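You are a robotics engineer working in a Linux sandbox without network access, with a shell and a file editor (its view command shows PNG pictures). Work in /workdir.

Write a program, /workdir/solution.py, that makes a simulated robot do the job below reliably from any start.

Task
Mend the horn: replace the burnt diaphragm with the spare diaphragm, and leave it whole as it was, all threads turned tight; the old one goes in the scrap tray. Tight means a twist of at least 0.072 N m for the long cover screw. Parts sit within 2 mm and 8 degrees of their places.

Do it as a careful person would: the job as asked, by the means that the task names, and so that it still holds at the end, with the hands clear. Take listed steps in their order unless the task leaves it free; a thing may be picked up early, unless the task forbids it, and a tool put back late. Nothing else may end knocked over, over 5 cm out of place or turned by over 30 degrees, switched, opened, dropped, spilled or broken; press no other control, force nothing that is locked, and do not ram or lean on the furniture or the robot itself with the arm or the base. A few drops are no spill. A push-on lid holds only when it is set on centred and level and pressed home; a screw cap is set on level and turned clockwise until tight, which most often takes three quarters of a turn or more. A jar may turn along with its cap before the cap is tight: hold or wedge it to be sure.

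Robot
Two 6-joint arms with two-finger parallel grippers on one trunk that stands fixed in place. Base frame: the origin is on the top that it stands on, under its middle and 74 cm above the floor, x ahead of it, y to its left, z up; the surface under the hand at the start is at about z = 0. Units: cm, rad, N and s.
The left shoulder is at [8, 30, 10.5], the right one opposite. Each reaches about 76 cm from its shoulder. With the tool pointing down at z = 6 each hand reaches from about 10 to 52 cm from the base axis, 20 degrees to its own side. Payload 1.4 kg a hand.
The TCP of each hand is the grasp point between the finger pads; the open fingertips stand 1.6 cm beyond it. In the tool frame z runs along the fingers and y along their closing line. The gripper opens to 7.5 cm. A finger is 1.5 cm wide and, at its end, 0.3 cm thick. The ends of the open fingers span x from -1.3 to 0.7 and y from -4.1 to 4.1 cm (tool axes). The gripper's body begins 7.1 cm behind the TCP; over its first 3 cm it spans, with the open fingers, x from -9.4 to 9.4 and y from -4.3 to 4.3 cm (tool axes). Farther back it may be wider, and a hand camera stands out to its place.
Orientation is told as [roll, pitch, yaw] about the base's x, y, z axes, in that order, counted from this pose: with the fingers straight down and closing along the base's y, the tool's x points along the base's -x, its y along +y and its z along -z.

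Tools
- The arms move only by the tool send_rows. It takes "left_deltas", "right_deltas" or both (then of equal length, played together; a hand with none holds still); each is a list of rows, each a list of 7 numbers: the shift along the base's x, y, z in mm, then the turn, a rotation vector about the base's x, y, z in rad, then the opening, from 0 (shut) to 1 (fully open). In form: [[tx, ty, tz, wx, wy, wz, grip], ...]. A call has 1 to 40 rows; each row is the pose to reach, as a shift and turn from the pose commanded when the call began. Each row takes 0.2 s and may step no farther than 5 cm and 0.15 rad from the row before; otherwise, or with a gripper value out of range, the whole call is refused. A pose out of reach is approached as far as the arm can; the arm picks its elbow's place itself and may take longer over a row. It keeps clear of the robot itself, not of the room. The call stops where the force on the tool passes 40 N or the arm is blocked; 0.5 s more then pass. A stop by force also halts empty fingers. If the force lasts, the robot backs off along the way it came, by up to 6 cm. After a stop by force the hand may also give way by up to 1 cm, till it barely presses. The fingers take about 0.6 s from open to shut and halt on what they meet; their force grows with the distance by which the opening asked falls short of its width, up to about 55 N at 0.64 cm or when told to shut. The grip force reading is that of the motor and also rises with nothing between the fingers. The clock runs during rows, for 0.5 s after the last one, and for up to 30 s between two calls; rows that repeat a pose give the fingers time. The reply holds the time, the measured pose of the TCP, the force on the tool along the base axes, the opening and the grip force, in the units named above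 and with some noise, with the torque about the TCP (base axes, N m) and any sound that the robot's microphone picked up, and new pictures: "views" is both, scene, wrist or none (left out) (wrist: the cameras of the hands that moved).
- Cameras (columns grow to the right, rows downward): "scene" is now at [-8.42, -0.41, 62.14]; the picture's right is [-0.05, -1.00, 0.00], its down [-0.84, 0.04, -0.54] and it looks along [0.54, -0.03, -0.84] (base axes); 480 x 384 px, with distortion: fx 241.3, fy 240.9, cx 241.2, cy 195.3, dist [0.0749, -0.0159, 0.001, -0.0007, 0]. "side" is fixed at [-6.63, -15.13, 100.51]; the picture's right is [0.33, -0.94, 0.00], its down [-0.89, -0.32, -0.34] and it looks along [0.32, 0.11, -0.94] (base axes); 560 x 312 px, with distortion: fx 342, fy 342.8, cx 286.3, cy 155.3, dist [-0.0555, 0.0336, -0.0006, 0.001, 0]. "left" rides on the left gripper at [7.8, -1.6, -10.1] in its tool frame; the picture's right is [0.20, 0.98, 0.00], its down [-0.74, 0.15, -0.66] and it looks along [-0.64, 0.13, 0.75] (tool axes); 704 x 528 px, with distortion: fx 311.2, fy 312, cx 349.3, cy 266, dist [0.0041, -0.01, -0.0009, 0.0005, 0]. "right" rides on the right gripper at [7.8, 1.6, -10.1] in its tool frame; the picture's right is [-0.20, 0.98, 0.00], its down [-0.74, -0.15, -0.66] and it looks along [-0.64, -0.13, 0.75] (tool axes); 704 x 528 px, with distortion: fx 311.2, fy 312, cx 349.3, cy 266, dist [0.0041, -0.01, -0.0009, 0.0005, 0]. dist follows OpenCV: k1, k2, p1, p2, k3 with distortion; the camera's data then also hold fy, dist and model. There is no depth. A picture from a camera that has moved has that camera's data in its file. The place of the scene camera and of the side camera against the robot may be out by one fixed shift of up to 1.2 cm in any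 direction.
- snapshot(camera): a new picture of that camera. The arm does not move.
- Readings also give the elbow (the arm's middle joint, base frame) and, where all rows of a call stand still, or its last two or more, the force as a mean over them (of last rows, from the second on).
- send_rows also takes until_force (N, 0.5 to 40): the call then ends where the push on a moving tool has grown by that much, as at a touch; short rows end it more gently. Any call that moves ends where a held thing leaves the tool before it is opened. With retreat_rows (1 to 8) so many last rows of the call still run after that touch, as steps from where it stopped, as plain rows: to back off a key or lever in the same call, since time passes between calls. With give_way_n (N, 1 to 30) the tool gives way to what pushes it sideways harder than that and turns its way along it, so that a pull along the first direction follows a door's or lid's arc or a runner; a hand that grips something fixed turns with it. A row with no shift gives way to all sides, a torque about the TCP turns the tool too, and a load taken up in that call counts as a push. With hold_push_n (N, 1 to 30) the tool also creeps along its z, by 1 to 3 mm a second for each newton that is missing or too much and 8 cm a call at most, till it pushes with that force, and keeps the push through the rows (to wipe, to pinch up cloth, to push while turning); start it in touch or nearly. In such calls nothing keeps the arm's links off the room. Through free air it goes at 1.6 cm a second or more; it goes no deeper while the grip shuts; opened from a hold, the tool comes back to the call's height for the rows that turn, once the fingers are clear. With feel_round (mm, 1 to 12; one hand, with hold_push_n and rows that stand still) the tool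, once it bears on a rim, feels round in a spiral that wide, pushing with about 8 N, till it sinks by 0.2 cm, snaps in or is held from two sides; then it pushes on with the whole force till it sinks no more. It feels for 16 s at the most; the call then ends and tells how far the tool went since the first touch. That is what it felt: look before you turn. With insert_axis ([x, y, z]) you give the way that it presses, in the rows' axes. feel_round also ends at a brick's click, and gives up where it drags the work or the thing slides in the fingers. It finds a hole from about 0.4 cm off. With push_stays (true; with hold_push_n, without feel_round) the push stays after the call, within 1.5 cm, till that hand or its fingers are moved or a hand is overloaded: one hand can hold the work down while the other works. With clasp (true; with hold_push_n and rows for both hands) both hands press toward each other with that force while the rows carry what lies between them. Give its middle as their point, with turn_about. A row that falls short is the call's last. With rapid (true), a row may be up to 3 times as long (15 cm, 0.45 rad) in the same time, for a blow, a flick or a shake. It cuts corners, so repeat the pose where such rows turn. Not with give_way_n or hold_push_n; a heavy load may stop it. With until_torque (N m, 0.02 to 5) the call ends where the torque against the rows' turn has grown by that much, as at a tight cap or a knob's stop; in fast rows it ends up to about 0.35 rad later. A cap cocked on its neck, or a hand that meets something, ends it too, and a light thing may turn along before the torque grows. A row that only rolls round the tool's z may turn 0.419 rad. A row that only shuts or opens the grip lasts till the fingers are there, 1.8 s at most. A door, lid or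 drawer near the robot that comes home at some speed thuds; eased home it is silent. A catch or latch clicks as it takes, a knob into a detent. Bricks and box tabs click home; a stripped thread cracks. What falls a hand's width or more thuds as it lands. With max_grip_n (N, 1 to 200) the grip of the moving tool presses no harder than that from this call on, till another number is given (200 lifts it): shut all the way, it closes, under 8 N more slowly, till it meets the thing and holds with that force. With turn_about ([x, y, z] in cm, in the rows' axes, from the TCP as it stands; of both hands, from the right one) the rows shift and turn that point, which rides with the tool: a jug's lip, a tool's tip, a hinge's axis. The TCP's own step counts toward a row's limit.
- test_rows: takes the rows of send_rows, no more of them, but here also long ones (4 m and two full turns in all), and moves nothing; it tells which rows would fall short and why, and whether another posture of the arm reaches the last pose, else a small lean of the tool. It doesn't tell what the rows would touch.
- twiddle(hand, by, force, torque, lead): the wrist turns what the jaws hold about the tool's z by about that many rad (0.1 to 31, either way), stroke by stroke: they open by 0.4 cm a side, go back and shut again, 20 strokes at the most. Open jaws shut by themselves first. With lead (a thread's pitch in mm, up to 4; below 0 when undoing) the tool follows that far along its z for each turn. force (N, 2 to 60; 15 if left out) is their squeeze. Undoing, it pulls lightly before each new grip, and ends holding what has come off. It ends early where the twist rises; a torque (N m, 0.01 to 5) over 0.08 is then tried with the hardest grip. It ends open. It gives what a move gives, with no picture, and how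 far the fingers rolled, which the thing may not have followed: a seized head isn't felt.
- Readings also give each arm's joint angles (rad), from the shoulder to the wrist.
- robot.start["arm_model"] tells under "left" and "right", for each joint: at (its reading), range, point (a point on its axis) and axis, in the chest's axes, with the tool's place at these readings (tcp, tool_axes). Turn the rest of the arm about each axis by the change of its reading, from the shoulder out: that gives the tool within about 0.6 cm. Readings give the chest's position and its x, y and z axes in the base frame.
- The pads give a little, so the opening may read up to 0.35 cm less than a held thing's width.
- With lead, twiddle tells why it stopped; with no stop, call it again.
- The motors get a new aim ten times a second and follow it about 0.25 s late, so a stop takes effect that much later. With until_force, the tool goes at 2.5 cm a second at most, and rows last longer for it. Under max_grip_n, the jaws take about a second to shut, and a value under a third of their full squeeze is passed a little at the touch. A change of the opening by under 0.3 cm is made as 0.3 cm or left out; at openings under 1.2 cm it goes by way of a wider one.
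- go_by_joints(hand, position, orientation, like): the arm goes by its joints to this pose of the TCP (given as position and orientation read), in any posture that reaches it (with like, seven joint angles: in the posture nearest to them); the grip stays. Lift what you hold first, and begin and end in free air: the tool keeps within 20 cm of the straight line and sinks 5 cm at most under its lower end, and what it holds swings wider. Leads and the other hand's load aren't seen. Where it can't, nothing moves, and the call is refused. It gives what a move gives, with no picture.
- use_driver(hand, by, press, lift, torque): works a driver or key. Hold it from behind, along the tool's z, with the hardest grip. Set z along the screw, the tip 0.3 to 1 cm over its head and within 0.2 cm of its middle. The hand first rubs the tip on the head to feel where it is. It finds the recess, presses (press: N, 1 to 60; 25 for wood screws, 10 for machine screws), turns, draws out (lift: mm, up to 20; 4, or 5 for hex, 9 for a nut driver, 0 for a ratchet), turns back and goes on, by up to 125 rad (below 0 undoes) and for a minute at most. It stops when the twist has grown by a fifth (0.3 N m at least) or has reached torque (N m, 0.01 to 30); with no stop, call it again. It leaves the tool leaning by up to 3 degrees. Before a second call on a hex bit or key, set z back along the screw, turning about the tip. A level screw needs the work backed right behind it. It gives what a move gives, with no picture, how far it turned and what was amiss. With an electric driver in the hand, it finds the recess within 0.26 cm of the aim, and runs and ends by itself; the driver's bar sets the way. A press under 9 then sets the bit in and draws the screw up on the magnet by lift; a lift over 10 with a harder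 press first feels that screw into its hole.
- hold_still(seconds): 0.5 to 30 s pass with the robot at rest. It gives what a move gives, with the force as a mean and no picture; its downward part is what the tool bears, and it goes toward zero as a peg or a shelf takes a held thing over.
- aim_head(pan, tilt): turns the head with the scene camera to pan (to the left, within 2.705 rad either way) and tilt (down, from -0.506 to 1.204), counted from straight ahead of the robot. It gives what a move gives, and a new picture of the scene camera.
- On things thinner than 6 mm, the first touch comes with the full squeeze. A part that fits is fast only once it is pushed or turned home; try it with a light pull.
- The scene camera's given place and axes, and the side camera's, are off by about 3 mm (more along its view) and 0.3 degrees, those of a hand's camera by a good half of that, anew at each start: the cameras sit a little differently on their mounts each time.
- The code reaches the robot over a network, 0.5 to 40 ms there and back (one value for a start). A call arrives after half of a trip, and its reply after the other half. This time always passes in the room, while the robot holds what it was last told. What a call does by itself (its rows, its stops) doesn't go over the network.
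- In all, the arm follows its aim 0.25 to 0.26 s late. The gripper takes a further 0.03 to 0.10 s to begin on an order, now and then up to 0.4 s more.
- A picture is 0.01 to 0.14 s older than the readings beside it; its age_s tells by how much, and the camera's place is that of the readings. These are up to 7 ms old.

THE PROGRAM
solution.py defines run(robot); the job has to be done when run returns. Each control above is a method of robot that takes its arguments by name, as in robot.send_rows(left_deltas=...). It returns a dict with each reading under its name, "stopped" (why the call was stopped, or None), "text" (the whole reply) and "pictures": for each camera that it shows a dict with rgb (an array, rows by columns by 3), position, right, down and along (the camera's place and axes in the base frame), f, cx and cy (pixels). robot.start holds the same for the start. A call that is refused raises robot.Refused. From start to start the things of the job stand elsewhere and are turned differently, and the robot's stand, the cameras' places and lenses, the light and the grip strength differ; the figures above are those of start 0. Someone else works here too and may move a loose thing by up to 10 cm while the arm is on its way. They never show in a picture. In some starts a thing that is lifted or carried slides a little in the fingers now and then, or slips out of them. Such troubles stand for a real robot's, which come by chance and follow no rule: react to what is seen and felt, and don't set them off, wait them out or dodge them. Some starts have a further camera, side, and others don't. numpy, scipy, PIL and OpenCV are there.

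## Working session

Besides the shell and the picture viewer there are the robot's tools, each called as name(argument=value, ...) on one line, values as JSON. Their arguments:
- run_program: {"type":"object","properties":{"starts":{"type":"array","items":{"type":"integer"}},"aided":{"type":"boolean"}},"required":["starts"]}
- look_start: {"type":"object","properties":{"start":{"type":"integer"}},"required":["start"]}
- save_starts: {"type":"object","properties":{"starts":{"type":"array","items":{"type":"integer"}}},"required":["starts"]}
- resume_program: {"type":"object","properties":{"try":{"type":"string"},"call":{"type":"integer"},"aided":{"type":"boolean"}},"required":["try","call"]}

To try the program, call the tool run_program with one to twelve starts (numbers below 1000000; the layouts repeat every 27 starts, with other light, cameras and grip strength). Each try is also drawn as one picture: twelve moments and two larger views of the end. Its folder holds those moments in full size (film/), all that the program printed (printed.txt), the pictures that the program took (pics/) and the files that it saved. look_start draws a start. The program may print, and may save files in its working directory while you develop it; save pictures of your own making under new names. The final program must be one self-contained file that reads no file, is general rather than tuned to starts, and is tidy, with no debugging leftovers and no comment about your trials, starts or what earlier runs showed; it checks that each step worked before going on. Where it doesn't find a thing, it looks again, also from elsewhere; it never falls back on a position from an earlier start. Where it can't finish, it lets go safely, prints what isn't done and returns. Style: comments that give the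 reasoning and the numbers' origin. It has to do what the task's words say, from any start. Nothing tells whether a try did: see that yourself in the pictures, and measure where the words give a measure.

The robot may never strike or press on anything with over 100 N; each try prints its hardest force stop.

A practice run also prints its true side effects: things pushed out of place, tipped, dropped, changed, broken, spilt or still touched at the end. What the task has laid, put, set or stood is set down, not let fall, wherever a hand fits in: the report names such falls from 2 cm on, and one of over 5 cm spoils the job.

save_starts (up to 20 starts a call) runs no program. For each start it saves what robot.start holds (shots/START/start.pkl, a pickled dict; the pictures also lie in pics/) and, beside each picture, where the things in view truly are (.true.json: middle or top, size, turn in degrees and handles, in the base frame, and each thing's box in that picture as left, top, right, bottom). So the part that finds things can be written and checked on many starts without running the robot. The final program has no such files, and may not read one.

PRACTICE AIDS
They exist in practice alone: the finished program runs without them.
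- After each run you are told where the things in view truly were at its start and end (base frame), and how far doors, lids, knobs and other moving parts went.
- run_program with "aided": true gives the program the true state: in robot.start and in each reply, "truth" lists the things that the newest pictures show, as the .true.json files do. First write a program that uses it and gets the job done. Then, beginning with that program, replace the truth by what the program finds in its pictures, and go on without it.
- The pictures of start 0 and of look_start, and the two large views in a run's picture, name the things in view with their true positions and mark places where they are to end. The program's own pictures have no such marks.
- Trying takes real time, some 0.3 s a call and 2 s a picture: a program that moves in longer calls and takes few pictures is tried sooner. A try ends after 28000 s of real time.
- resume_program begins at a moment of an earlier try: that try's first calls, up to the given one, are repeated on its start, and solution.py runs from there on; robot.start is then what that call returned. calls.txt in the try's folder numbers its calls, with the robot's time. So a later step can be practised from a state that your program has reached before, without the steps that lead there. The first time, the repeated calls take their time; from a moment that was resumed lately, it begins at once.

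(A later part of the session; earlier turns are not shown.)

```bash
cd /workdir; cat src/c_arm.py src/d_models.py
```

```text
# ---------------------------------------------------------------- what is known of the arms and things

class GiveUp(Exception):
    """A step that can't be finished."""


class Dropped(GiveUp):
    """A held thing has left the fingers."""


class Belief:
    """One Kalman filter over the errors of both arms' readings and the poses of the things."""

    def __init__(self):
        self.members, self.cov = [], np.zeros((0, 0))

    def join(self, member, spread):
        """Take in a member with independent errors of that spread; gives its place in the filter."""
        place = slice(len(self.cov), len(self.cov) + len(spread))
        self.cov = np.pad(self.cov, (0, len(spread)))
        self.cov[place, place] = np.diag(np.square(spread))
        self.members.append(member)
        return place

    def update(self, G, doubt, step, doubt_after):
        """Take in a fit that moved the six numbers G @ errors by step and narrowed their doubt."""
        gain = self.cov @ G.T @ np.linalg.inv(doubt)
        self.cov -= gain @ (doubt - doubt_after) @ gain.T
        self.cov = (self.cov + self.cov.T) / 2
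        change = gain @ step
        for member in self.members:
            member.correct(change[member.place])


def carried(A, B):
    """The matrix that turns a nudge of pose A into that of a pose B which rides on it."""
    D = inv(B) @ A
    R = D[:3, :3]
    return np.block([[R, np.cross(D[:3, 3], R.T).T], [np.zeros((3, 3)), R]])


class Thing:
    """A thing with its model. It stands in the room, or rides on a holder: a hand or another thing."""

    def __init__(self, belief, name, solids):
        self.belief, self.name, self.solids = belief, name, solids
        self.corners = np.vstack([solid.corners() for solid in solids])
        self.holder, self.local = None, None
        self.place = belief.join(self, np.zeros(6))

    @property
    def pose(self):
        return self.local if self.holder is None else self.holder.pose @ self.local

    @property
    def found(self):
        return self.local is not None and getattr(self.holder, 'found', True)

    def correct(self, change):
        if self.local is not None:
            self.local = nudge(self.local, change)

    def slopes(self):
        """The nudge of its pose for each error in the filter."""
        G = np.zeros((6, len(self.belief.cov)))
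        G[:, self.place] = np.eye(6)
        return G if self.holder is None else G + carried(self.holder.pose, self.pose) @ self.holder.slopes()

    def put(self, pose, spread, holder=None):
        """Forget what was known: it is within spread of pose, in its holder's axes if it has one."""
        self.holder, self.local = holder, pose
        self.belief.cov[self.place], self.belief.cov[:, self.place] = 0, 0
        self.loosen(spread)

    def hand_to(self, holder):
        """From now on it rides on holder (None: it stands), from where it is believed to be."""
        pose, G = self.pose, self.slopes()
        if holder is not None:
            G = G - carried(holder.pose, pose) @ holder.slopes()
        F = np.eye(len(self.belief.cov))
        F[self.place] = G
        self.belief.cov = F @ self.belief.cov @ F.T
        self.holder, self.local = holder, pose if holder is None else inv(holder.pose) @ pose

    def loosen(self, spread, axes=None):
        """Allow for a move of that spread, in its own axes or in those of the pose axes."""
        turned = np.eye(6) if axes is None else carried(axes, self.pose)
        self.belief.cov[self.place, self.place] += turned * np.square(spread) @ turned.T


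# ---------------------------------------------------------------- the arms

SHOULDER = np.eye(6)[1]
PINCH = np.array([0, 0, 1.2])       # the middle of the finger pads in the tool's axes
WRIST = np.array([-4.4, 0, -16.6])  # where the last two joints' axes meet


def hand_spheres(mirror, width, tips):
    """Spheres (x, y, z, radius in the tool's axes) that fill fingers, body, camera and wrist."""
    spheres = [(x, y, -8.7, 1.7) for x in (-7.8, -5.4, -3, -.8) for y in (-2.8, 0, 2.8)]
    spheres += [(7.8, 1.6 * mirror, -10.1, 3), (3.5, 0, -12, 2.5), (-4.4, 0, -12.5, 4.5), (-4.4, 0, -17, 5.5)]
    for z in (1.6, -.6, -2.6, -4.6, -6.4)[0 if tips else 1:]:
        # A finger is a wedge that widens by 0.93 cm and thickens by 0.27 cm for each cm from its tip.
        back, radius = -.8 - .93 * (1.8 - z), .15 + .135 * (1.8 - z)
        spheres += [(x, side * (width / 2 + radius), z, radius) for side in (-1, 1)
                    for x in np.linspace(back + radius, .7 - radius, int(-back / 2) + 2)]
    return np.array(spheres)


class Arm:
    """One arm: where its hand truly is, and how to get it to a pose in spite of its soft joints."""

    # A joint moves only once its aim leads it by about this much (measured in small steps).
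    PLAY = np.array([6.5, 13, 12, 7, 5, 5]) * 1e-3
    # No weight rests on the first joint's gear, so the arm trails that motor by this much (seen by camera).
    BACKLASH = .0025
    # Stiffness in N cm / rad, from how far each joint gives under the driver's weight.
    STIFFNESS = np.array([80, 80, 80, 10, 10, 10]) * 100.
    COUNT = .0015       # a turn below this can't be told from none

    def __init__(self, robot, belief, side):
        self.robot, self.belief, self.side = robot, belief, side
        self.mirror = 1 if side == 'right' else -1
        model = robot.start['arm_model'][side]
        chest = frame(np.array(robot.start['chest axes']).T, robot.start['chest position'])
        self.joints = [k for k, axis in enumerate(model['axis']) if any(axis)]
        self.zero, self.limits, points, axes = (np.array(model[k], float)[self.joints]
                                                for k in ('at', 'range', 'point', 'axis'))
        self.points = apply(chest, points)
        self.axes = axes @ chest[:3, :3].T / np.linalg.norm(axes, axis=1, keepdims=True)
        u, _, vt = np.linalg.svd(np.array(model['tool_axes'], float).T)
        self.home = chest @ frame(u @ vt, model['tcp'])
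        # Each joint truly stands at its reading + an offset + a share of its travel + a give under load
        # + a share of its backlash.
        self.errors = np.zeros(24)
        self.place = belief.join(self, np.r_[[.015, .025, .025, .045, .045, .045], [.02] * 6, [5e-5] * 6, [.4] * 6])
        self.forces = {}        # name: (point in the tool's axes, force of the hand on it in the base's axes)
        self.held, self.held_width = None, 0.
        self.q, self.slack, self.trim = self.zero, np.zeros(6), np.zeros(6)
        self.read(robot.start)
        self.opening, self.aim = min(1., self.width / 7.5), self.q + self.slack
        view = View(robot.start['pictures'][side])
        self.mount = fit_mount(view, inv(self.chain(self.q)[0]) @ view.pose, self.mirror, self.width)

    def read(self, reply, aims=()):
        # The joints read in steps of 0.1 degree; the pose, read to 0.1 mm and 1 mrad, refines them.
        q = np.array(reply[self.side + '_joint angles'])[self.joints]
        roll, pitch, yaw = reply[self.side + '_orientation']
        turn = rot(yaw * UP) @ rot([0, pitch, 0]) @ rot([roll, 0, 0]) @ np.diag([-1., 1., -1.])
        T, J = self.chain(q)
        weight = np.r_[[.006] * 3, [.0004] * 3] ** -2
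        miss = gap(T, frame(turn, reply[self.side + '_position']))
        q = q + np.linalg.solve(J.T * weight @ J + np.eye(6) / .0006 ** 2, J.T * weight @ miss)
        # The aims on the way here tell on which side of the backlash the arm was left.
        swing, before = self.q[0], self.slack[0]
        for aim in aims:
            swing = np.clip(swing, *(aim[0] - self.trim[0] + self.PLAY[0] * np.array([-1, 1])))
        self.slack[0] = np.clip(q[0] - swing, -self.BACKLASH, self.BACKLASH)
        q = q - self.slack
        # What the error model leaves out grows with the way travelled.
        self.loosen(.004 * np.sqrt(abs(q - self.q)) + .15 * abs(self.slack[0] - before) * np.eye(6)[0])
        self.q, self.width, self.reply = q, reply[self.side + '_gripper_width'], reply

    def correct(self, change):
        self.errors += change

    def loosen(self, spread):
        """Allow for a change of that spread in the joints' offsets."""
        offsets = self.place.start + np.arange(6)
        self.belief.cov[offsets, offsets] += np.square(spread)

    def links(self, q):
        """The tool's pose at joint angles q, and a point and the axis of each joint."""
        T, points, axes = np.eye(4), [], []
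        for point, axis, turn in zip(self.points, self.axes, q - self.zero):
            points.append(apply(T, point))
            axes.append(T[:3, :3] @ axis)
            R = rot(axis * turn)
            T = T @ frame(R, point - R @ point)
        return T @ self.home, np.array(points), np.array(axes)

    def chain(self, q):
        """The tool's pose at joint angles q, and its nudge for each joint's turn."""
        T, points, axes = self.links(q)
        return T, np.vstack([(np.cross(axes, T[:3, 3] - points) @ T[:3, :3]).T, (axes @ T[:3, :3]).T])

    def torques(self, q):
        if not self.forces:
            return np.zeros(6)
        T, J = self.chain(q)
        local = [(point, T[:3, :3].T @ force) for point, force in self.forces.values()]
        return J.T @ sum(np.r_[force, np.cross(point, force)] for point, force in local)

    def terms(self, q):
        return np.array([np.ones(6), q - self.zero, self.torques(q), self.slack])

    def angles(self, q):
        return q + (self.errors.reshape(4, 6) * self.terms(q)).sum(0)

    def truly(self, q):
        return self.chain(self.angles(q))

    @property
    def pose(self):
        return self.truly(self.q)[0]

    def slopes(self):
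        G = np.zeros((6, len(self.belief.cov)))
        J = self.truly(self.q)[1]
        G[:, self.place] = np.hstack([J * term for term in self.terms(self.q)])
        return G

    def solve(self, goal, q=None):
        """The readings at which the hand truly is at goal, or None if it is out of reach."""
        q = self.q if q is None else q
        weight = np.r_[1, 1, 1, 20, 20, 20]
        for _ in range(12):
            T, J = self.truly(q)
            miss, J = gap(T, goal) * weight, J * weight[:, None]
            if np.linalg.norm(miss) < .003:
                return q
            step = np.linalg.solve(J.T @ J + .05 * np.eye(6), J.T @ miss)
            # 0.05 rad short of the limits leaves room for the aim to lead the joint.
            q = np.clip(q + step / max(1, abs(step).max() / .5), self.limits[:, 0] + .05, self.limits[:, 1] - .05)
        return None

    def bearing(self, point):
        """The heading from the arm's foot to a point."""
        return np.arctan2(point[1] - self.points[0, 1], point[0] - self.points[0, 0])

    def folded(self, bearing):
        """Readings with the hand 18 cm out and 28 cm up, leaning by 45 degrees: above all on the table."""
        return np.array([bearing * self.mirror, -.68, 1.75, 1.29, np.pi / 2, 0])

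    def reach(self, goal):
        """Like solve, but whatever the arm's present posture.

        The first guess is in closed form, from the arm model's build: the shoulder lies 2 cm ahead of
        the foot, three links of 26.4, 25.2 and 7.4 cm swing in one plane, and they end in the wrist.
        """
        wrist = apply(goal, WRIST)
        bearing = self.bearing(wrist)
        R = rot(-bearing * UP) @ goal[:3, :3] * [-1, 1, -1]
        pitch, roll, spin = np.arctan2(R[0, 2], R[2, 2]), np.arcsin(R[1, 2].clip(-1, 1)), np.arctan2(R[1, 0], R[1, 1])
        out = np.linalg.norm((wrist - self.points[0])[:2]) - 2 + 7.4 * np.sin(pitch)
        up = wrist[2] - self.points[1, 2] + 7.4 * np.cos(pitch)
        cosine = (out ** 2 + up ** 2 - 26.4 ** 2 - 25.2 ** 2) / (2 * 26.4 * 25.2)
        bend = np.arccos(np.clip(cosine, -1, .99))
        shoulder = np.arctan2(out, up) - np.arctan2(25.2 * np.sin(bend), 26.4 + 25.2 * np.cos(bend))
        q = np.array([bearing * self.mirror, shoulder, bend + .24, np.pi + pitch - shoulder - bend - .24,
                      np.pi / 2 + roll * self.mirror, -spin * self.mirror])
        if cosine > 1.05 or (q < self.limits[:, 0] - .05).any() or (q > self.limits[:, 1] + .05).any():
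            return None
        return self.solve(goal, q)

    def spheres(self, q, hand, upper_arm=False):
        """The spheres of hand, and spheres along the arm, in the base's axes."""
        T, joints, _ = self.links(self.angles(q))
        arm = [np.linspace(joints[k], joints[k + 1], 7) for k in ((1, 2) if upper_arm else (2,))]
        return np.vstack([np.c_[apply(T, hand[:, :3]), hand[:, 3]], np.c_[np.vstack(arm), [5.] * 7 * len(arm)]])

    def hand(self, load=True):
        spheres = hand_spheres(self.mirror, self.width, True)
        if self.held and load:
            corners = apply(self.held.local, self.held.corners)
            spheres = np.vstack([spheres, np.c_[corners, np.zeros(len(corners))]])
        return spheres

    def strain(self, q):
        return self.torques(q) / self.STIFFNESS

    def send(self, aims, **options):
        """Play rows through these joint aims. False if the robot cut the move short."""
        for first in range(0, len(aims), 40):
            base, rows = self.chain(self.aim)[0], []
            for aim in aims[first:first + 40]:
                T = self.chain(aim)[0]
                rows.append([*(10 * (T[:3, 3] - base[:3, 3])), *rotvec(T[:3, :3] @ base[:3, :3].T), self.opening])
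            reply = self.robot.send_rows(**{self.side + '_deltas': np.array(rows).tolist()}, **options)
            self.read(reply, [] if reply['stopped'] else aims[first:first + 40])
            self.aim = self.q + self.slack if reply['stopped'] else aim
            if self.held and self.width < self.held_width - .8:
                raise Dropped(f'the {self.held.name} slipped out of the {self.side} hand')
            if self.reply['stopped']:
                return False
            if 'out of reach' in self.reply['text'] and abs(self.lead()).max() > .03:
                self.aim = self.q + self.trim + self.strain(self.q)
                return False
        return True

    def learn(self, way):
        """After a free move: a joint that moved trails its aim by the play, one that stuck by no more."""
        lead = self.lead()
        excess = np.where(way, .5 * (lead - way * self.PLAY), lead - np.clip(lead, -self.PLAY, self.PLAY))
        self.trim += np.clip(excess, -self.PLAY, self.PLAY)

    def lead(self):
        return self.aim - self.q - self.trim - self.strain(self.q)

    def follow(self, route):
        """Lead the joints through route, each aim ahead by the play in the joint's direction."""
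        aims, lead, last, run = [], np.clip(self.lead(), -self.PLAY, self.PLAY), self.q, np.zeros(6)
        for q in route:
            step = np.where(abs(q - last) > self.COUNT / 2, q - last, 0)
            run = np.where(step * run < 0, 0, run) + step
            lead, last = np.where(step, np.sign(step) * self.PLAY, lead), last + step
            aims.append(last + lead + self.trim + self.strain(q))
        if not self.send(aims):
            return False
        self.learn(np.sign(run) * (abs(run) > 5 * self.COUNT))
        return True

    def glide(self, stops, pace=2.5):
        """Move through these readings, the hand pace cm a row at most."""
        route, q = [], self.q
        for stop in stops:
            speeds = np.array([self.chain(at)[1] @ (stop - q) for at in np.linspace(q, stop, 3)])
            rows = int((np.linalg.norm(speeds.reshape(3, 2, 3), axis=2) / [pace, .04 * pace]).max()) + 1
            # The first row is split as it also takes up the play, the last so that the joints catch up.
            steps = [.4, *range(1, rows), *(rows - np.array([.4, .15, .04, 0]))]
            route += [q + (stop - q) * step / rows for step in steps]
            q = stop
        return self.follow(route)

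    def go(self, goal, pace=1.5):
        """A short move to a pose."""
        stop = self.solve(goal)
        if stop is None:
            raise GiveUp(f'the {self.side} hand can not reach {goal[:3, 3].round(1)}')
        return self.glide([stop], pace)

    def settle(self, goal, within, turn, point=PINCH, tries=10):
        """Correct till a point (tool axes) is within those bounds (base axes) of its place at goal.

        Each joint that is moved lands a reading step or two off, and more if it has to turn back,
        so of all sets of joints the one is moved that promises the smallest miss.
        """
        scale = 1 / np.r_[within, [turn] * 3]
        for attempt in range(tries + 1):
            T, J = self.truly(self.q)
            turned = np.kron(np.eye(2), T[:3, :3]) * scale[:, None]
            J = turned @ carried(T, T @ shift(*point)) @ J
            miss = turned @ gap(T @ shift(*point), goal @ shift(*point))
            if abs(miss).max() < 1 or attempt == tries:
                return abs(miss).max() < 1
            lead, options = self.lead(), []
            for chosen in list(itertools.product((0, 1), repeat=6))[1:]:
                A = J * chosen
                step = np.linalg.solve(A.T @ A + np.eye(6) / .03 ** 2, A.T @ miss)
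                slack = abs(np.sign(step) * self.PLAY - lead)
                scatter = (A ** 2).sum(0) @ (.5 * self.COUNT + .06 * slack) ** 2
                options.append((np.sum((miss - A @ step) ** 2) + scatter, chosen, step))
            _, chosen, step = min(options)
            before = self.q
            self.send([self.aim + chosen * (.85 * step + np.sign(step) * self.PLAY - lead)] * 2)
            self.learn(np.sign(self.q - before) * (abs(self.q - before) > 1.5 * self.COUNT) * chosen)

    def lever(self, q, point):
        """How far a point (tool axes) rises for each rad of the shoulder."""
        T, J = self.truly(q)
        return T[2, :3] @ (carried(T, T @ shift(*point)) @ J)[:3, 1]

    def above(self, goal, rise, point=PINCH):
        """The pose from which a dip of that much ends at goal."""
        q = self.reach(goal)
        return shift(z=rise) @ goal if q is None else self.truly(q + SHOULDER * rise / self.lever(q, point))[0]

    def dip(self, rise, point=PINCH):
        """Raise or lower a point (tool axes) by the shoulder alone; gives how far it fell short.

        The shoulder is about level with the work, so this is a nearly plumb move, and as the other
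        joints stay stuck it has none of their sideways scatter. The first stage takes up the play.
        """
        lever = self.lever(self.q, point)
        goal, way = self.q[1] + rise / lever, np.sign(rise / lever)
        slack = way * self.PLAY[1] - np.clip(self.lead()[1], -self.PLAY[1], self.PLAY[1])
        for share in (max(.5, 1 - .5 / max(abs(rise), .01)), .7, 1):
            turn = share * (goal - self.q[1])
            if turn * way < self.COUNT / 2:
                break
            rows = np.linspace(0, turn, int(abs(turn * lever) / .4) + 2)[1:] + slack
            if not self.send([self.aim + SHOULDER * row for row in [*rows, rows[-1]]]):
                break
            slack = 0
        return (goal - self.q[1]) * way * abs(lever)

    def grip(self, width, **options):
        self.opening = float(np.clip(width / 7.5, 0, 1))
        self.send([self.aim] * 3, **options)

    def view(self):
        self.send([self.aim], views='wrist')
        view = View(self.reply['pictures'][self.side])
        hide_gripper(view, self.mount, self.mirror, self.width)
        view.pose = self.pose @ self.mount
        return view


# ---------------------------------------------------------------- models
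# Sizes were measured from pictures taken all round each thing.

# The horn: origin on the table under its axis, x toward the far screw, red dot toward -y.
PLATE = 7.8
BOLTS = [4.1 * np.array([np.cos(a), np.sin(a)]) for a in np.radians([0, 120, -120])]
HORN = [Box('black', 6, 8, (0, .4), trim=1, step=.5),
        Drum('black', 4.8, (0, 1.6), edges=''), Drum('black', 3., (0, 4.8), edges=''),
        Drum('steel', 5., (4.8, 5.4)), Drum('black', 5.2, (5.4, 7)), Drum('steel', 5., (7, PLATE)),
        Drum('red', .36, (PLATE, PLATE + .01), (0, -4.46), edges='t', step=.15),
        Drum('black', 1.76, (PLATE, PLATE + .01), edges='t'),
        *[Drum('black', .23, (PLATE, PLATE + .01), at, edges='t') for at in BOLTS]]

# The horn's parts, each with its origin in the middle of its underside.
COVER = [Drum('blue', 3.91, (0, 2.41)), Drum('blue', 1.9, (2.2, 3.95)),
         *[Drum('blue', .7, (0, 2.5), at) for at in BOLTS],
         *[Drum('chrome', .42, (2.5, 2.82), at, edges='') for at in BOLTS]]
RING = [Drum('bright', 2.8, (-.03, .87), bore=2.08, edges='tbsij', step=.2)]
FRAME = [Drum('black', 2.8, (.03, 1.17), bore=1.83, step=.2), Drum('black', 2., (1, 1.33), bore=1.83, edges='i'),
         Box('red', .43, (-3.5, -2.6), (.03, .84), step=.12), Box('bright', .43, (2.6, 3.5), (.03, .84), step=.12)]
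SPARE = [*FRAME, Drum('gold', 1.63, (0, 1.04), edges='')]
BURNT = [*FRAME, Drum('black', 1.83, (0, 1.04), edges='')]

# The driver: origin at its tip, z up the shaft, the way bar's green end toward +y.
BAR = 10.25
DRIVER = [Box('green', 2.09, 2.09, (11.22, 22), fillet=.6), Box('black', 2.11, 1.3, (12.66, 19.09), step=.2),
          Drum('black', 1.43, (9.6, 11.22), edges='s', step=.15), Drum('black', 1., (8.6, 9.6), edges=''),
          Box('green', .4, (0, 3), (BAR - .5, BAR + .5), step=0), Box('red', .4, (-3, 0), (BAR - .5, BAR + .5), step=0),
          Rod(.3, (2.3, 8.6)), Rod(.27, (.5, 2.3))]

# The other things, each with its origin on the table under its middle. The tool block lies along x
# and has the plain screwdriver in its far hole; STAND is the place of the driver's tip in it.
STAND = np.array([-4.15, 0, .6])
BLOCK = [Box('wood', 9.5, 3.5, (0, 7), step=.5), Drum('chrome', .3, (7, 10), (4.15, 0), edges=''),
         Drum('yellow', 1.5, (10, 19.6), (4.15, 0), edges='')]
TRAY = [Box('red', 6.2, 6.2, (0, .4), step=0),
        *[Box('red', x, y, (0, 3), trim=.5, step=.5) for wall in ((-6.5, -6.2), (6.2, 6.5))
          for x, y in ((wall, 6.5), (6.5, wall))]]
SCREW_BLOCK = [Box('wood', 2, 4.8, (0, 2.6))]
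PAD = [Box('pink', 4, 4, (0, .8))]
BOTTLE = [Drum('bright', 1.7, (0, 6), edges='s'), Drum('blue', .95, (6.4, 8.2))]

MODELS = {'horn': HORN, 'cover': COVER, 'ring': RING, 'burnt diaphragm': BURNT, 'spare diaphragm': SPARE,
          'driver': DRIVER, 'tool block': BLOCK, 'scrap tray': TRAY, 'pad': PAD,
          'screw block': SCREW_BLOCK, 'bottle': BOTTLE}

# How a thing is picked out where its place isn't known: the colour of a patch on it, the patch's
# middle in the thing's axes, its area in cm2, and the turns in degrees from which a fit is tried.
SIGNS = {
    'horn': ('blue', (0, 0, 10), (20, 110), (-30, 0, 30)),
    'tool block': ('wood', (0, 0, 5), (50, 400), (-60, -40, -20, 0, 20, 40, 60)),
    'scrap tray': ('red', (0, 0, 1.5), (50, 260), (-30, 0, 30)),
    'screw block': ('wood', (0, 0, 1.5), (20, 80), (-60, -30, 0, 30, 60, 90)),
    'pad': ('pink', (0, 0, .6), (20, 90), (-30, 0, 30)),
    'bottle': ('blue', (0, 0, 7.5), (1.5, 9), (0,)),
    'cover': ('blue', (0, 0, 2), (20, 110), (-40, 0, 40))}

# The robot's own fixed parts: the post of the head with its flange, and the foot of each arm.
FIXTURES = [Drum('black', 3.5, (0, 70)), Drum('black', 6, (0, 2)),
            Drum('black', 5.5, (0, 15), (6, 30)), Drum('black', 5.5, (0, 15), (6, -30))]
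```

```bash
cd /workdir; cat src/e_bench.py
```

```text
# ---------------------------------------------------------------- finding things and moving among them

FLAT = np.array([0, 0, .02, .003, .003, 0])     # how well a thing on the table keeps to its plane
LEAFLET_FACE = np.array([-.85, 0, .53])         # the leaflet leans back by a little over 30 degrees


class Bench:
    """The arms and the things on the table."""

    def __init__(self, robot):
        self.robot, self.belief = robot, Belief()
        self.arms = self.left, self.right = [Arm(robot, self.belief, side) for side in ('left', 'right')]
        self.things = {name: Thing(self.belief, name, solids) for name, solids in MODELS.items()}
        self.horn, self.cover, self.ring, self.burnt, self.spare, self.driver, self.block, self.tray, self.pad = \
            list(self.things.values())[:9]
        self.diaphragms = self.burnt, self.spare
        self.false_leads = []
        self.back = 70.     # how far ahead the table is free

    def known(self, *but):
        return [thing for thing in self.things.values() if thing.found and thing not in but]

    def other(self, arm):
        return self.left if arm is self.right else self.right

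    def making_way(self, arm):
        """The other arm, unless it holds something: plans need not mind where it is now."""
        return [] if self.other(arm).held else [self.other(arm)]

    def picture(self, arm):
        view, other = arm.view(), self.other(arm)
        hide_spheres(view, other.spheres(other.q, other.hand(load=False), True))
        return view

    def overview(self):
        """The head camera's picture of the whole table, with the arms swung out of its way."""
        for arm in self.arms:
            self.travel(arm, arm.folded(-.8 * arm.mirror))
        view = View(self.robot.aim_head(pan=-.15, tilt=.95)['pictures']['scene'])
        for arm in self.arms:
            hide_spheres(view, arm.spheres(arm.q, arm.hand(load=False), True))
        return view

    def fit(self, view, arm, thing, spread=np.zeros(6)):
        """Refine a thing's pose by a picture from that hand, allowing for a move of spread; False if not seen."""
        camera = inv(arm.pose @ arm.mount)
        guess, others = camera @ thing.pose, [(t.solids, camera @ t.pose) for t in self.known(thing)]
        G = thing.slopes() - carried(arm.pose, thing.pose) @ arm.slopes()
        # The models and the camera's mount are good to about 0.2 mm and 0.1 degree.
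        doubt = G @ self.belief.cov @ G.T + np.diag(np.repeat([.02, .002], 3) ** 2 + np.square(spread))
        fit = Fit(view, thing.solids, guess, doubt, others)
        unsure = [a for a in self.arms if a not in view.gauged and abs(G[:, a.place]).max() > 1e-6]
        if fit.share < .85 and unsure:
            # A joint may have jumped across its backlash, as it does when its load changes sides.
            jumps = 2 * Arm.BACKLASH * np.hstack([G[:, a.place][:, :6] for a in unsure])
            wider = doubt + jumps @ jumps.T
            second = Fit(view, thing.solids, guess, wider, others)
            if second.count > 1.2 * fit.count + 3 and second.sound():
                fit, doubt = second, wider
                for jumper in unsure:
                    jumper.loosen(2 * Arm.BACKLASH)
        if not fit.sound():
            return False
        view.gauged += unsure
        thing.loosen(spread)
        self.belief.update(G, doubt, gap(guess, fit.pose), fit.doubt)
        return True

    def see(self, arm, *things):
        """Take a picture with that hand and refine these things by it; gives those that were seen."""
        view = self.picture(arm)
        return [thing for thing in things if self.fit(view, arm, thing)]

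    def leads(self, view, label, thing):
        """The poses from which a fit of a thing is worth trying."""
        if thing in self.diaphragms:
            leads = [lead @ upright(0 * UP, turn) for lead in dark_rings(view, thing is self.spare)[:5]
                     for turn in (0, -.3, .3)]
        elif thing is self.ring:
            leads = [upright([*thing.pose[:2, 3] + step, 0], yaw_of(thing.pose))
                     for step in itertools.product((0, -4, 4, -8, 8, -12, 12), repeat=2)]
        else:
            colour, spot, areas, turns = SIGNS[thing.name]
            yaw = yaw_of(thing.pose) if thing is self.cover else 0
            leads = [upright(place, yaw + np.radians(turn)) @ shift(*-np.array(spot))
                     for place in patches(view, label, colour, spot[2], areas) for turn in turns]
        return [lead for lead in leads if self.may_stand(thing, lead[:3, 3])]

    def may_stand(self, thing, place):
        """Whether a place is in reach, not taken by something else and not yet looked at in vain."""
        return (min(np.linalg.norm(place[:2] - arm.points[0, :2]) for arm in self.arms) < 56
                and all(np.linalg.norm(place - lead) > 3 for t, lead in self.false_leads if t is thing)
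                and all(solid.distance(apply(inv(t.pose), [place + .6 * UP]))[0] > .3
                        for t in self.known(thing, self.pad) if t.holder is None for solid in t.solids))

    def search(self, view, thing):
        """Look all over a picture for a thing that stands on the table; False if it isn't there."""
        label, camera = labels(view), inv(view.pose)
        riders = [t for t in self.things.values() if t.holder is thing]
        others = [(t.solids, camera @ t.pose) for t in self.known(thing, *riders)]
        # A diaphragm may lie on the pad or aslant on its edge.
        rest = np.array([0, 0, .5, .12, .12, 0]) if thing in self.diaphragms else FLAT
        doubt = np.diag(np.array([1.5, 1.5, .6, .03, .03, .3]) ** 2 + rest ** 2)
        best, pose = .35, None
        for lead in self.leads(view, label, thing):
            T = camera @ lead
            if thing in self.diaphragms and T[2, 3] > 50:
                # From this far its edges blur together, so the lead is taken on trust if it is in sight.
                if pose is None and cast(others, apply(T, [UP]))[0][0] > 1:
                    pose = lead
                continue
            fit = Fit(view, thing.solids, T, doubt, others + [(t.solids, T @ t.local) for t in riders])
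            if fit.share > best and fit.count > 15:
                scene = [(thing.solids, fit.pose), *((t.solids, fit.pose @ t.local) for t in riders)]
                rating = fit.share * agreement(view, label, scene)
                if rating > best:
                    best, pose = rating, view.pose @ fit.pose
        if pose is not None:
            # The head camera's place may be out by 1.2 cm, and a hand's as much before its first look.
            thing.put(upright([*pose[:2, 3], 0], yaw_of(pose)), rest + [1.2, 1.2, 0, 0, 0, .1])
        return pose is not None

    def hunt(self, thing):
        """Find a thing with the head camera or else with the hands', which also see behind the horn."""
        if self.search(self.overview(), thing):
            return
        for swing, arm in itertools.product((1., .4, -.3), self.arms):
            if not arm.held:
                self.travel(arm, arm.folded(swing * arm.mirror) + [0, .14, .05, 0, 0, 0])
                view = self.picture(arm)
                if thing is not self.horn and self.horn.found:
                    self.fit(view, arm, self.horn)
                    view.pose = arm.pose @ arm.mount
                if self.search(view, thing):
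                    return
        raise GiveUp(f'the {thing.name} is nowhere to be seen')

    def viewpoints(self, arm, thing):
        """Readings from which that hand's camera has a clear sight of a thing, the nearest first."""
        middle = apply(thing.pose, (thing.corners.min(0) + thing.corners.max(0)) / 2)
        others = [(t.solids, t.pose) for t in self.known(thing, arm.held) if t.holder is not thing]
        # A load hides the middle of the picture, so a hand that holds something looks past it.
        aside = 8 if arm.held else 0
        for (tilt, back, height), swing in itertools.product(
                ((.3, 2, 11), (.3, 4, 16), (.6, 9, 16), (.6, 13, 22), (.6, 14, 26), (.1, -1, 9)), (0, .6, -.6, 1.2, -1.2)):
            pose = upright([*middle[:2], 0], arm.bearing(middle) + swing) @ hand_pose([-back, aside, height], 0, tilt)
            q, eye = arm.reach(pose), (pose @ arm.mount)[:3, 3]
            if q is not None and self.room(arm, [q], ignore=self.making_way(arm))[0] > 3:
                rays = middle + [[2, 0, 0], [-2, 0, 0], [0, 2, 0], [0, -2, 0]] - eye
                if cast([(solids, shift(*-eye) @ T) for solids, T in others], rays)[0].min() > .95:
                    yield q

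    def inspect(self, thing, *arms):
        """Look at a standing thing with the first of arms that can, and find it again if it isn't there."""
        for _ in range(4):
            for arm, q in itertools.islice(((arm, q) for arm in arms for q in self.viewpoints(arm, thing)), 2):
                self.stand_back(self.other(arm))
                self.travel(arm, q)
                view, before = self.picture(arm), thing.pose
                # A diaphragm's round outline fits at any turn, so its turn is always sought anew.
                if thing not in self.diaphragms and self.fit(view, arm, thing):
                    return
                if self.search(view, thing) and self.fit(view, arm, thing):
                    if np.linalg.norm(gap(before, thing.pose)[:2]) < 4:
                        return
                    break
            else:
                self.false_leads.append((thing, thing.pose[:3, 3]))
                self.hunt(thing)
        raise GiveUp(f'the {thing.name} can not be seen well')

    def room(self, arm, readings, hand=None, ignore=()):
        """At each of these readings, the least distance from the arm and its load to anything else."""
        hand, other = arm.hand() if hand is None else hand, self.other(arm)
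        spheres = np.array([arm.spheres(q, hand) for q in readings])
        points = spheres[..., :3].reshape(-1, 3)
        gaps = [points[:, 2], (points - [self.back, 0, 0]) @ LEAFLET_FACE]
        gaps += [solid.distance(points) for solid in FIXTURES]
        if other not in ignore:
            # The robot itself keeps its arms about 2 cm farther apart than they need.
            far = other.spheres(other.q, other.hand(), True)
            gaps.append((cdist(points, far[:, :3]) - far[:, 3]).min(1) - 2)
        for thing in self.known(arm.held, other.held, *ignore):
            local = apply(inv(thing.pose), points)
            gaps += [solid.distance(local) for solid in thing.solids]
        return (np.min(gaps, 0).reshape(len(readings), -1) - spheres[..., 3]).min(1)

    def way(self, arm, stop):
        """A short way to the readings stop that keeps 2 cm from everything, or less only near its ends."""
        ends = arm.q, stop
        rooms = self.room(arm, ends)

        def free(a, b):
            readings = np.linspace(a, b, int(abs(b - a).max() / .05) + 2)
            near = np.min([room + 8 * abs(readings - end).max(1) for room, end in zip(rooms, ends)], 0)
            return (self.room(arm, readings) > np.minimum(near, 2.2) - .2).all()

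        def turnings(q, draws):
            lifted = [q - SHOULDER * lift for lift in (0, .12, .25, .4)]
            drawn_in = [q + share * (arm.folded(q[0] * arm.mirror) - q) for share in (.5, 1)]
            drawn = lifted[2] + np.random.default_rng(0).normal(0, [.2, .2, .2, .3, .2, .7], (draws, 6))
            options = np.clip([*lifted, *drawn_in, *drawn], arm.limits[:, 0] + .04, arm.limits[:, 1] - .04)
            return [q, *(option for option in options[1:] if free(q, option))]

        if free(*ends):
            return [stop]
        for draws in (0, 40):
            ways = [np.array([arm.q, a, b, stop]) for a, b in itertools.product(*(turnings(q, draws) for q in ends))]
            for way in sorted(ways, key=lambda way: np.linalg.norm(np.diff(way, axis=0) * [1, 1, 1, .5, .5, .3], axis=1).sum()):
                if free(way[1], way[2]):
                    return [b for a, b in zip(way, way[1:]) if (a != b).any()]
        raise GiveUp(f'there is no free way for the {arm.side} arm')

    def travel(self, arm, goal):
        """Move to a pose or to joint readings, round whatever is in the way."""
        stop = goal if goal.shape == (6,) else arm.reach(goal)
        if stop is None:
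            raise GiveUp(f'the {arm.side} hand can not reach {goal[:3, 3].round(1)}')
        for _ in range(3):
            if abs(stop - arm.q).max() < .025 or arm.glide(self.way(arm, stop)):
                return
        raise GiveUp(f'the {arm.side} arm is held up on its way')

    def stand_back(self, arm):
        """Take an empty hand out of the other's way."""
        if not arm.held:
            self.travel(arm, arm.folded(-.3 * arm.mirror))

    def survey(self):
        """Fold the arms away and find what is on the table."""
        for arm in self.arms:
            # Nothing is known yet, so each arm rises in its own plane with its fingers drawn in.
            arm.grip(1.5)
            arm.glide([arm.q - .45 * SHOULDER, arm.folded(0)])
            arm.grip(7.5)
        self.cover.put(shift(z=PLATE), [.04, .04, .02, .003, .003, .01], self.horn)
        self.driver.put(shift(*STAND), [.15, .15, .03, .02, .02, .1], self.block)
        view = self.overview()
        for name in ('horn', 'tool block', 'scrap tray', 'screw block', 'pad', 'bottle', 'spare diaphragm'):
            self.search(view, self.things[name])
        for thing in (self.horn, self.block, self.tray, self.spare):
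            if not thing.found:
                self.hunt(thing)
        # The leaflet stands behind all the other things, with a finger's breadth to spare at least.
        self.back = max(self.horn.pose[0, 3] + 11, self.spare.pose[0, 3] + 5.5)
        # The horn is large and plain to see, so it is the best thing to gauge each arm's errors by.
        for arm in self.arms:
            self.inspect(self.horn, arm)
```

```bash
cd /workdir; cat src/f_parts.py
```

```text
# ---------------------------------------------------------------- handling the horn's parts

# seat: height of its underside in the horn. grip: height of the pinch on it; the fingers end 0.85 cm
# lower, just above what lies beneath. hover: height over the seat at which it touches nothing yet.
Part = collections.namedtuple('Part', 'seat grip width opening squeeze hover')
PARTS = {'cover': Part(PLATE, 3.45, 3.9, 5.4, 20, .9), 'ring': Part(9., 1.25, 5.4, 7.5, 15, .7),
         'burnt diaphragm': Part(PLATE, 1.5, 5.4, 7.5, 15, .7), 'spare diaphragm': Part(PLATE, 1.5, 5.4, 7.5, 15, .7)}
LEAN = .6       # the fingers' lean at which the left hand reaches over the horn wherever that stands
SLIDE = np.array([.12, .02, .12, .01, .03, .01])    # how far a part may slide in the fingers (tool axes)


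class Fitter(Bench):
    """Moves parts between the horn and the table."""

    def seat_of(self, part):
        return self.horn.pose @ shift(z=PARTS[part.name].seat)

    def space(self, arm, part, pose):
        """The room round the open hand at pose and on its way down there; -1 if it is out of reach."""
        if abs(wrap(np.arctan2(-pose[0, 1], pose[1, 1]) - arm.bearing(pose[:3, 3]))) > 1.8:
            return -1
        low = arm.reach(pose)
        high = None if low is None else arm.solve(shift(z=4) @ pose, low)
        if high is None:
            return -1
        hand = hand_spheres(arm.mirror, PARTS[part.name].opening, False)
        return self.room(arm, np.linspace(low, high, 3), hand, [part, *self.making_way(arm)]).min()

    def grips(self, arm, part, options, pose, needed=.7):
        """The grips (heading, tilt) of options for which there is room with the part at pose, the roomiest first."""
        grips = [hand_pose(PARTS[part.name].grip * UP, *option) @ shift(*-PINCH) for option in options]
        spaces = np.minimum([self.space(arm, part, pose @ grip) for grip in grips], 2)
        return [grips[k] for k in np.argsort(-spaces, kind='stable') if spaces[k] > needed]

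    def horn_heading(self):
        """The left hand's heading at the horn: straight from its arm, but well off the diaphragm's tabs."""
        return np.clip(self.left.bearing(self.horn.pose[:3, 3]) - yaw_of(self.horn.pose), -1.3, -.9)

    def horn_grips(self, part, pose, needed=.7):
        """The left hand's grips on a part at pose that also serve at the horn."""
        options = [(self.horn_heading() + swing, LEAN) for swing in (0, -.1, .1, -.2, .2)]
        return [grip for grip in self.grips(self.left, part, options, pose, needed)
                if self.left.reach(shift(z=4) @ self.seat_of(part) @ grip) is not None]

    def any_grips(self, arm, part):
        # Closing within 40 degrees of the line of a diaphragm's tabs would meet the tabs.
        headings = [a for a in np.radians(range(0, 360, 15)) if part in (self.cover, self.ring) or abs(np.sin(a)) > .64]
        headings.sort(key=lambda a: abs(wrap(a + yaw_of(part.pose) - arm.bearing(part.pose[:3, 3]))))
        return self.grips(arm, part, [(a, tilt) for tilt in (.3, .1, LEAN) for a in headings], part.pose)

    def spots(self, part):
        """Free places on the table in easy reach of the left hand, the roomier and nearer first."""
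        foot = self.left.points[0] * [1, 1, 0]
        spots = np.array([foot + radius * np.array([np.cos(a), np.sin(a), 0])
                          for radius in range(26, 47, 4) for a in np.arange(-1.5, .9, .1)])
        gaps = [solid.distance(spots) for solid in FIXTURES]
        for thing in self.known(part):
            gaps += [solid.distance(apply(inv(thing.pose), spots)) for solid in thing.solids]
            if thing is self.tray or thing.name in PARTS and thing.holder is None:
                # The hand's camera needs the 14 cm before each thing that the hand has yet to visit.
                toward = (foot - thing.pose[:3, 3]) / np.linalg.norm(foot - thing.pose[:3, 3])
                gaps.append(cdist(spots, thing.pose[:3, 3] + np.outer([6, 10, 14], toward)).min(1) - 2.5)
        free = np.min(gaps, 0) - abs(part.corners[:, :2]).max()
        cost = .1 * np.linalg.norm(spots - part.pose[:3, 3], axis=1) - np.minimum(free, 4)
        # The table ends beyond y = 50.
        usable = (free > 1.5) & (spots[:, 0] < self.back - 8) & (spots[:, 1] < 50)
        return [spots[k] for k in np.argsort(cost) if usable[k]]

    def waiting_place(self, part, arms):
        """An arm, its grip and a place for a part from which the left hand can later put it into the horn.

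        If no single move turns it far enough, this gives one that turns it part of the way.
        """
        if part.holder is self.horn:
            grips = [(self.left, grip) for grip in self.horn_grips(part, part.pose)]
        else:
            grips = [(arm, grip) for arm in arms for grip in self.any_grips(arm, part)]
        spots = self.spots(part)[:40]
        for needed, turns in ((1.9, (0, .35, -.35, .7, -.7)), (1.1, (0, .35, -.35, .7, -.7, 1.4, -1.4, 2.1, -2.1))):
            for turn, spot in itertools.product(turns, spots):
                place = upright(spot, self.left.bearing(spot) - self.horn_heading() + turn)
                fitting = next((option for option in grips if self.space(option[0], part, place @ option[1]) > needed), None)
                if fitting and (abs(turn) > 1 or self.horn_grips(part, place, needed)):
                    return *fitting, place
        raise GiveUp(f'there is no room to move the {part.name}')

    def pick(self, arm, part, grip):
        """Take a part and lift it clear; False if it wasn't where expected or wasn't caught."""
        size, sights = PARTS[part.name], [self.horn, part] if part.holder is self.horn else [part]
        self.stand_back(self.other(arm))
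        self.travel(arm, arm.above(part.pose @ grip, 5))
        arm.grip(size.opening)
        for rise in (2, 0, None):
            if not self.see(arm, *sights):
                break
            if rise is not None:
                arm.go(arm.above(part.pose @ grip, rise), pace=.8)
        else:
            arm.settle(part.pose @ grip, (.15, .15, .1), .025)
            arm.grip(0, max_grip_n=size.squeeze)
            if abs(arm.width - size.width) < .35:
                self.take(arm, part)
                arm.dip(4.5 if part is self.cover else 3)
                self.check_load(arm, *sights[:-1])
                return True
            arm.grip(size.opening)
        arm.dip(3)
        return False

    def take(self, arm, thing):
        """The fingers have closed on a thing, which moves it a little."""
        arm.held, arm.held_width = thing, arm.width
        thing.hand_to(arm)
        thing.loosen([.1, .1, .05, .02, .02, .03])

    def check_load(self, arm, *others):
        """Look how the held part sits in the fingers now; gives those of the others that were seen."""
        view, part = self.picture(arm), arm.held
        part.loosen(SLIDE, arm.pose @ shift(*PINCH))
        if not self.fit(view, arm, part):
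            self.fit(view, arm, part, np.repeat([.5, .15], 3))
        return [thing for thing in others if self.fit(view, arm, thing)]

    def set_down(self, arm, place):
        """Stand the held part on the table or in the tray."""
        part = arm.held
        self.travel(arm, arm.above(place @ inv(part.local), 4.5))
        self.check_load(arm)
        arm.go(arm.above(place @ inv(part.local), 1.2))
        # Aiming 2.5 mm too low makes sure of the touch and presses with a newton or two.
        arm.dip(place[2, 3] - part.pose[2, 3] - .25)
        part.put(upright([*part.pose[:2, 3], place[2, 3]], yaw_of(part.pose)), FLAT + [.4, .4, 0, 0, 0, .03])
        arm.held = None
        arm.grip(PARTS[part.name].opening)
        arm.dip(3.5)
        self.see(arm, part)
        arm.grip(7.5)

    def seat(self, part):
        """Set the held part into the horn and let go; True if it then sits in its place."""
        arm, size = self.left, PARTS[part.name]

        def hover(rise):
            return arm.above(self.seat_of(part) @ inv(part.local), rise, part.local[:3, 3])

        self.travel(arm, hover(5))
        while not self.check_load(arm, self.horn):
            self.inspect(self.horn, arm)
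            self.travel(arm, hover(5))
        for rise in (2.8, size.hover):
            arm.go(hover(rise), pace=.8)
            self.see(arm, self.horn, part)
        for _ in range(3):
            arm.settle(hover(size.hover), (.06, .06, .15), .012, part.local[:3, 3])
            self.see(arm, self.horn, part)
            if np.linalg.norm((apply(arm.pose, part.local[:3, 3]) - apply(hover(size.hover), part.local[:3, 3]))[:2]) < .09:
                break
        arm.dip(size.seat - part.pose[2, 3] - .1, part.local[:3, 3])
        self.see(arm, self.horn, part)
        arm.held = None
        part.hand_to(self.horn)
        part.loosen([.08, .08, .1, .02, .02, .02])
        arm.grip(size.opening)
        arm.dip(3)
        seen = self.see(arm, self.horn, part)
        arm.grip(7.5)
        # The task allows 2 mm and 8 degrees; the rest is left for the camera's error.
        miss = gap(self.seat_of(part), part.pose)
        return part in seen and np.linalg.norm(miss[:3]) < .16 and np.linalg.norm(miss[3:]) < .09

    def nearest_arms(self, part):
        free = [arm for arm in self.arms if not arm.held]
        return sorted(free, key=lambda arm: np.linalg.norm(part.pose[:2, 3] - arm.points[0, :2]))

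    def persist(self, part, attempt):
        """Repeat an attempt at a part till it works, finding the part anew each time."""
        for _ in range(7):
            if part.holder is None:
                self.inspect(part, *self.nearest_arms(part))
            try:
                if attempt(part):
                    return
            except Dropped as trouble:
                print(f'{trouble}; looking for it')
                self.recover(part)
            if part.holder is self.horn:
                self.inspect(self.horn, self.left)
        raise GiveUp(f'the {part.name} could not be moved')

    def recover(self, part):
        """A part has fallen: it is looked for under the hand."""
        arm = part.holder
        arm.held = None
        part.put(upright([*part.pose[:2, 3], 0], yaw_of(part.pose)), FLAT + [2, 2, 0, 0, 0, .3])
        arm.grip(7.5)

    def park_part(self, part):
        """Move a part to where it can wait for the left hand."""
        arms = self.nearest_arms(part)
        arm, grip, place = self.waiting_place(part, arms)
        if not self.pick(arm, part, grip):
            return False
        self.set_down(arm, place)
        return True

    def make_ready(self, part):
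        """True if the left hand can take a part the right way round for the horn; else it is moved."""
        if self.horn_grips(part, part.pose, 1):
            return True
        self.park_part(part)
        return False

    def scrap(self, part):
        """Lay a part in the middle of the scrap tray."""
        self.inspect(self.tray, self.left)
        grips = self.horn_grips(part, part.pose) if part.holder else self.any_grips(self.left, part)
        if not grips or not self.pick(self.left, part, grips[0]):
            return False
        self.inspect(self.tray, self.left)
        floor = apply(self.tray.pose, .4 * UP)
        places = [upright(floor, self.left.bearing(floor) - np.arctan2(-grips[0][0, 1], grips[0][1, 1]) + turn)
                  for turn in (0, .3, -.3, .6, -.6)]
        self.set_down(self.left, max(places, key=lambda place: min(self.space(self.left, part, place @ grips[0]), 1.3)))
        return abs(gap(self.tray.pose, part.pose)[:2]).max() < 3

    def install(self, part):
        """Put a part into the horn."""
        if part.holder is None and not self.make_ready(part):
            return False
        grips = self.horn_grips(part, part.pose)
        return bool(grips) and self.pick(self.left, part, grips[0]) and self.seat(part)
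```

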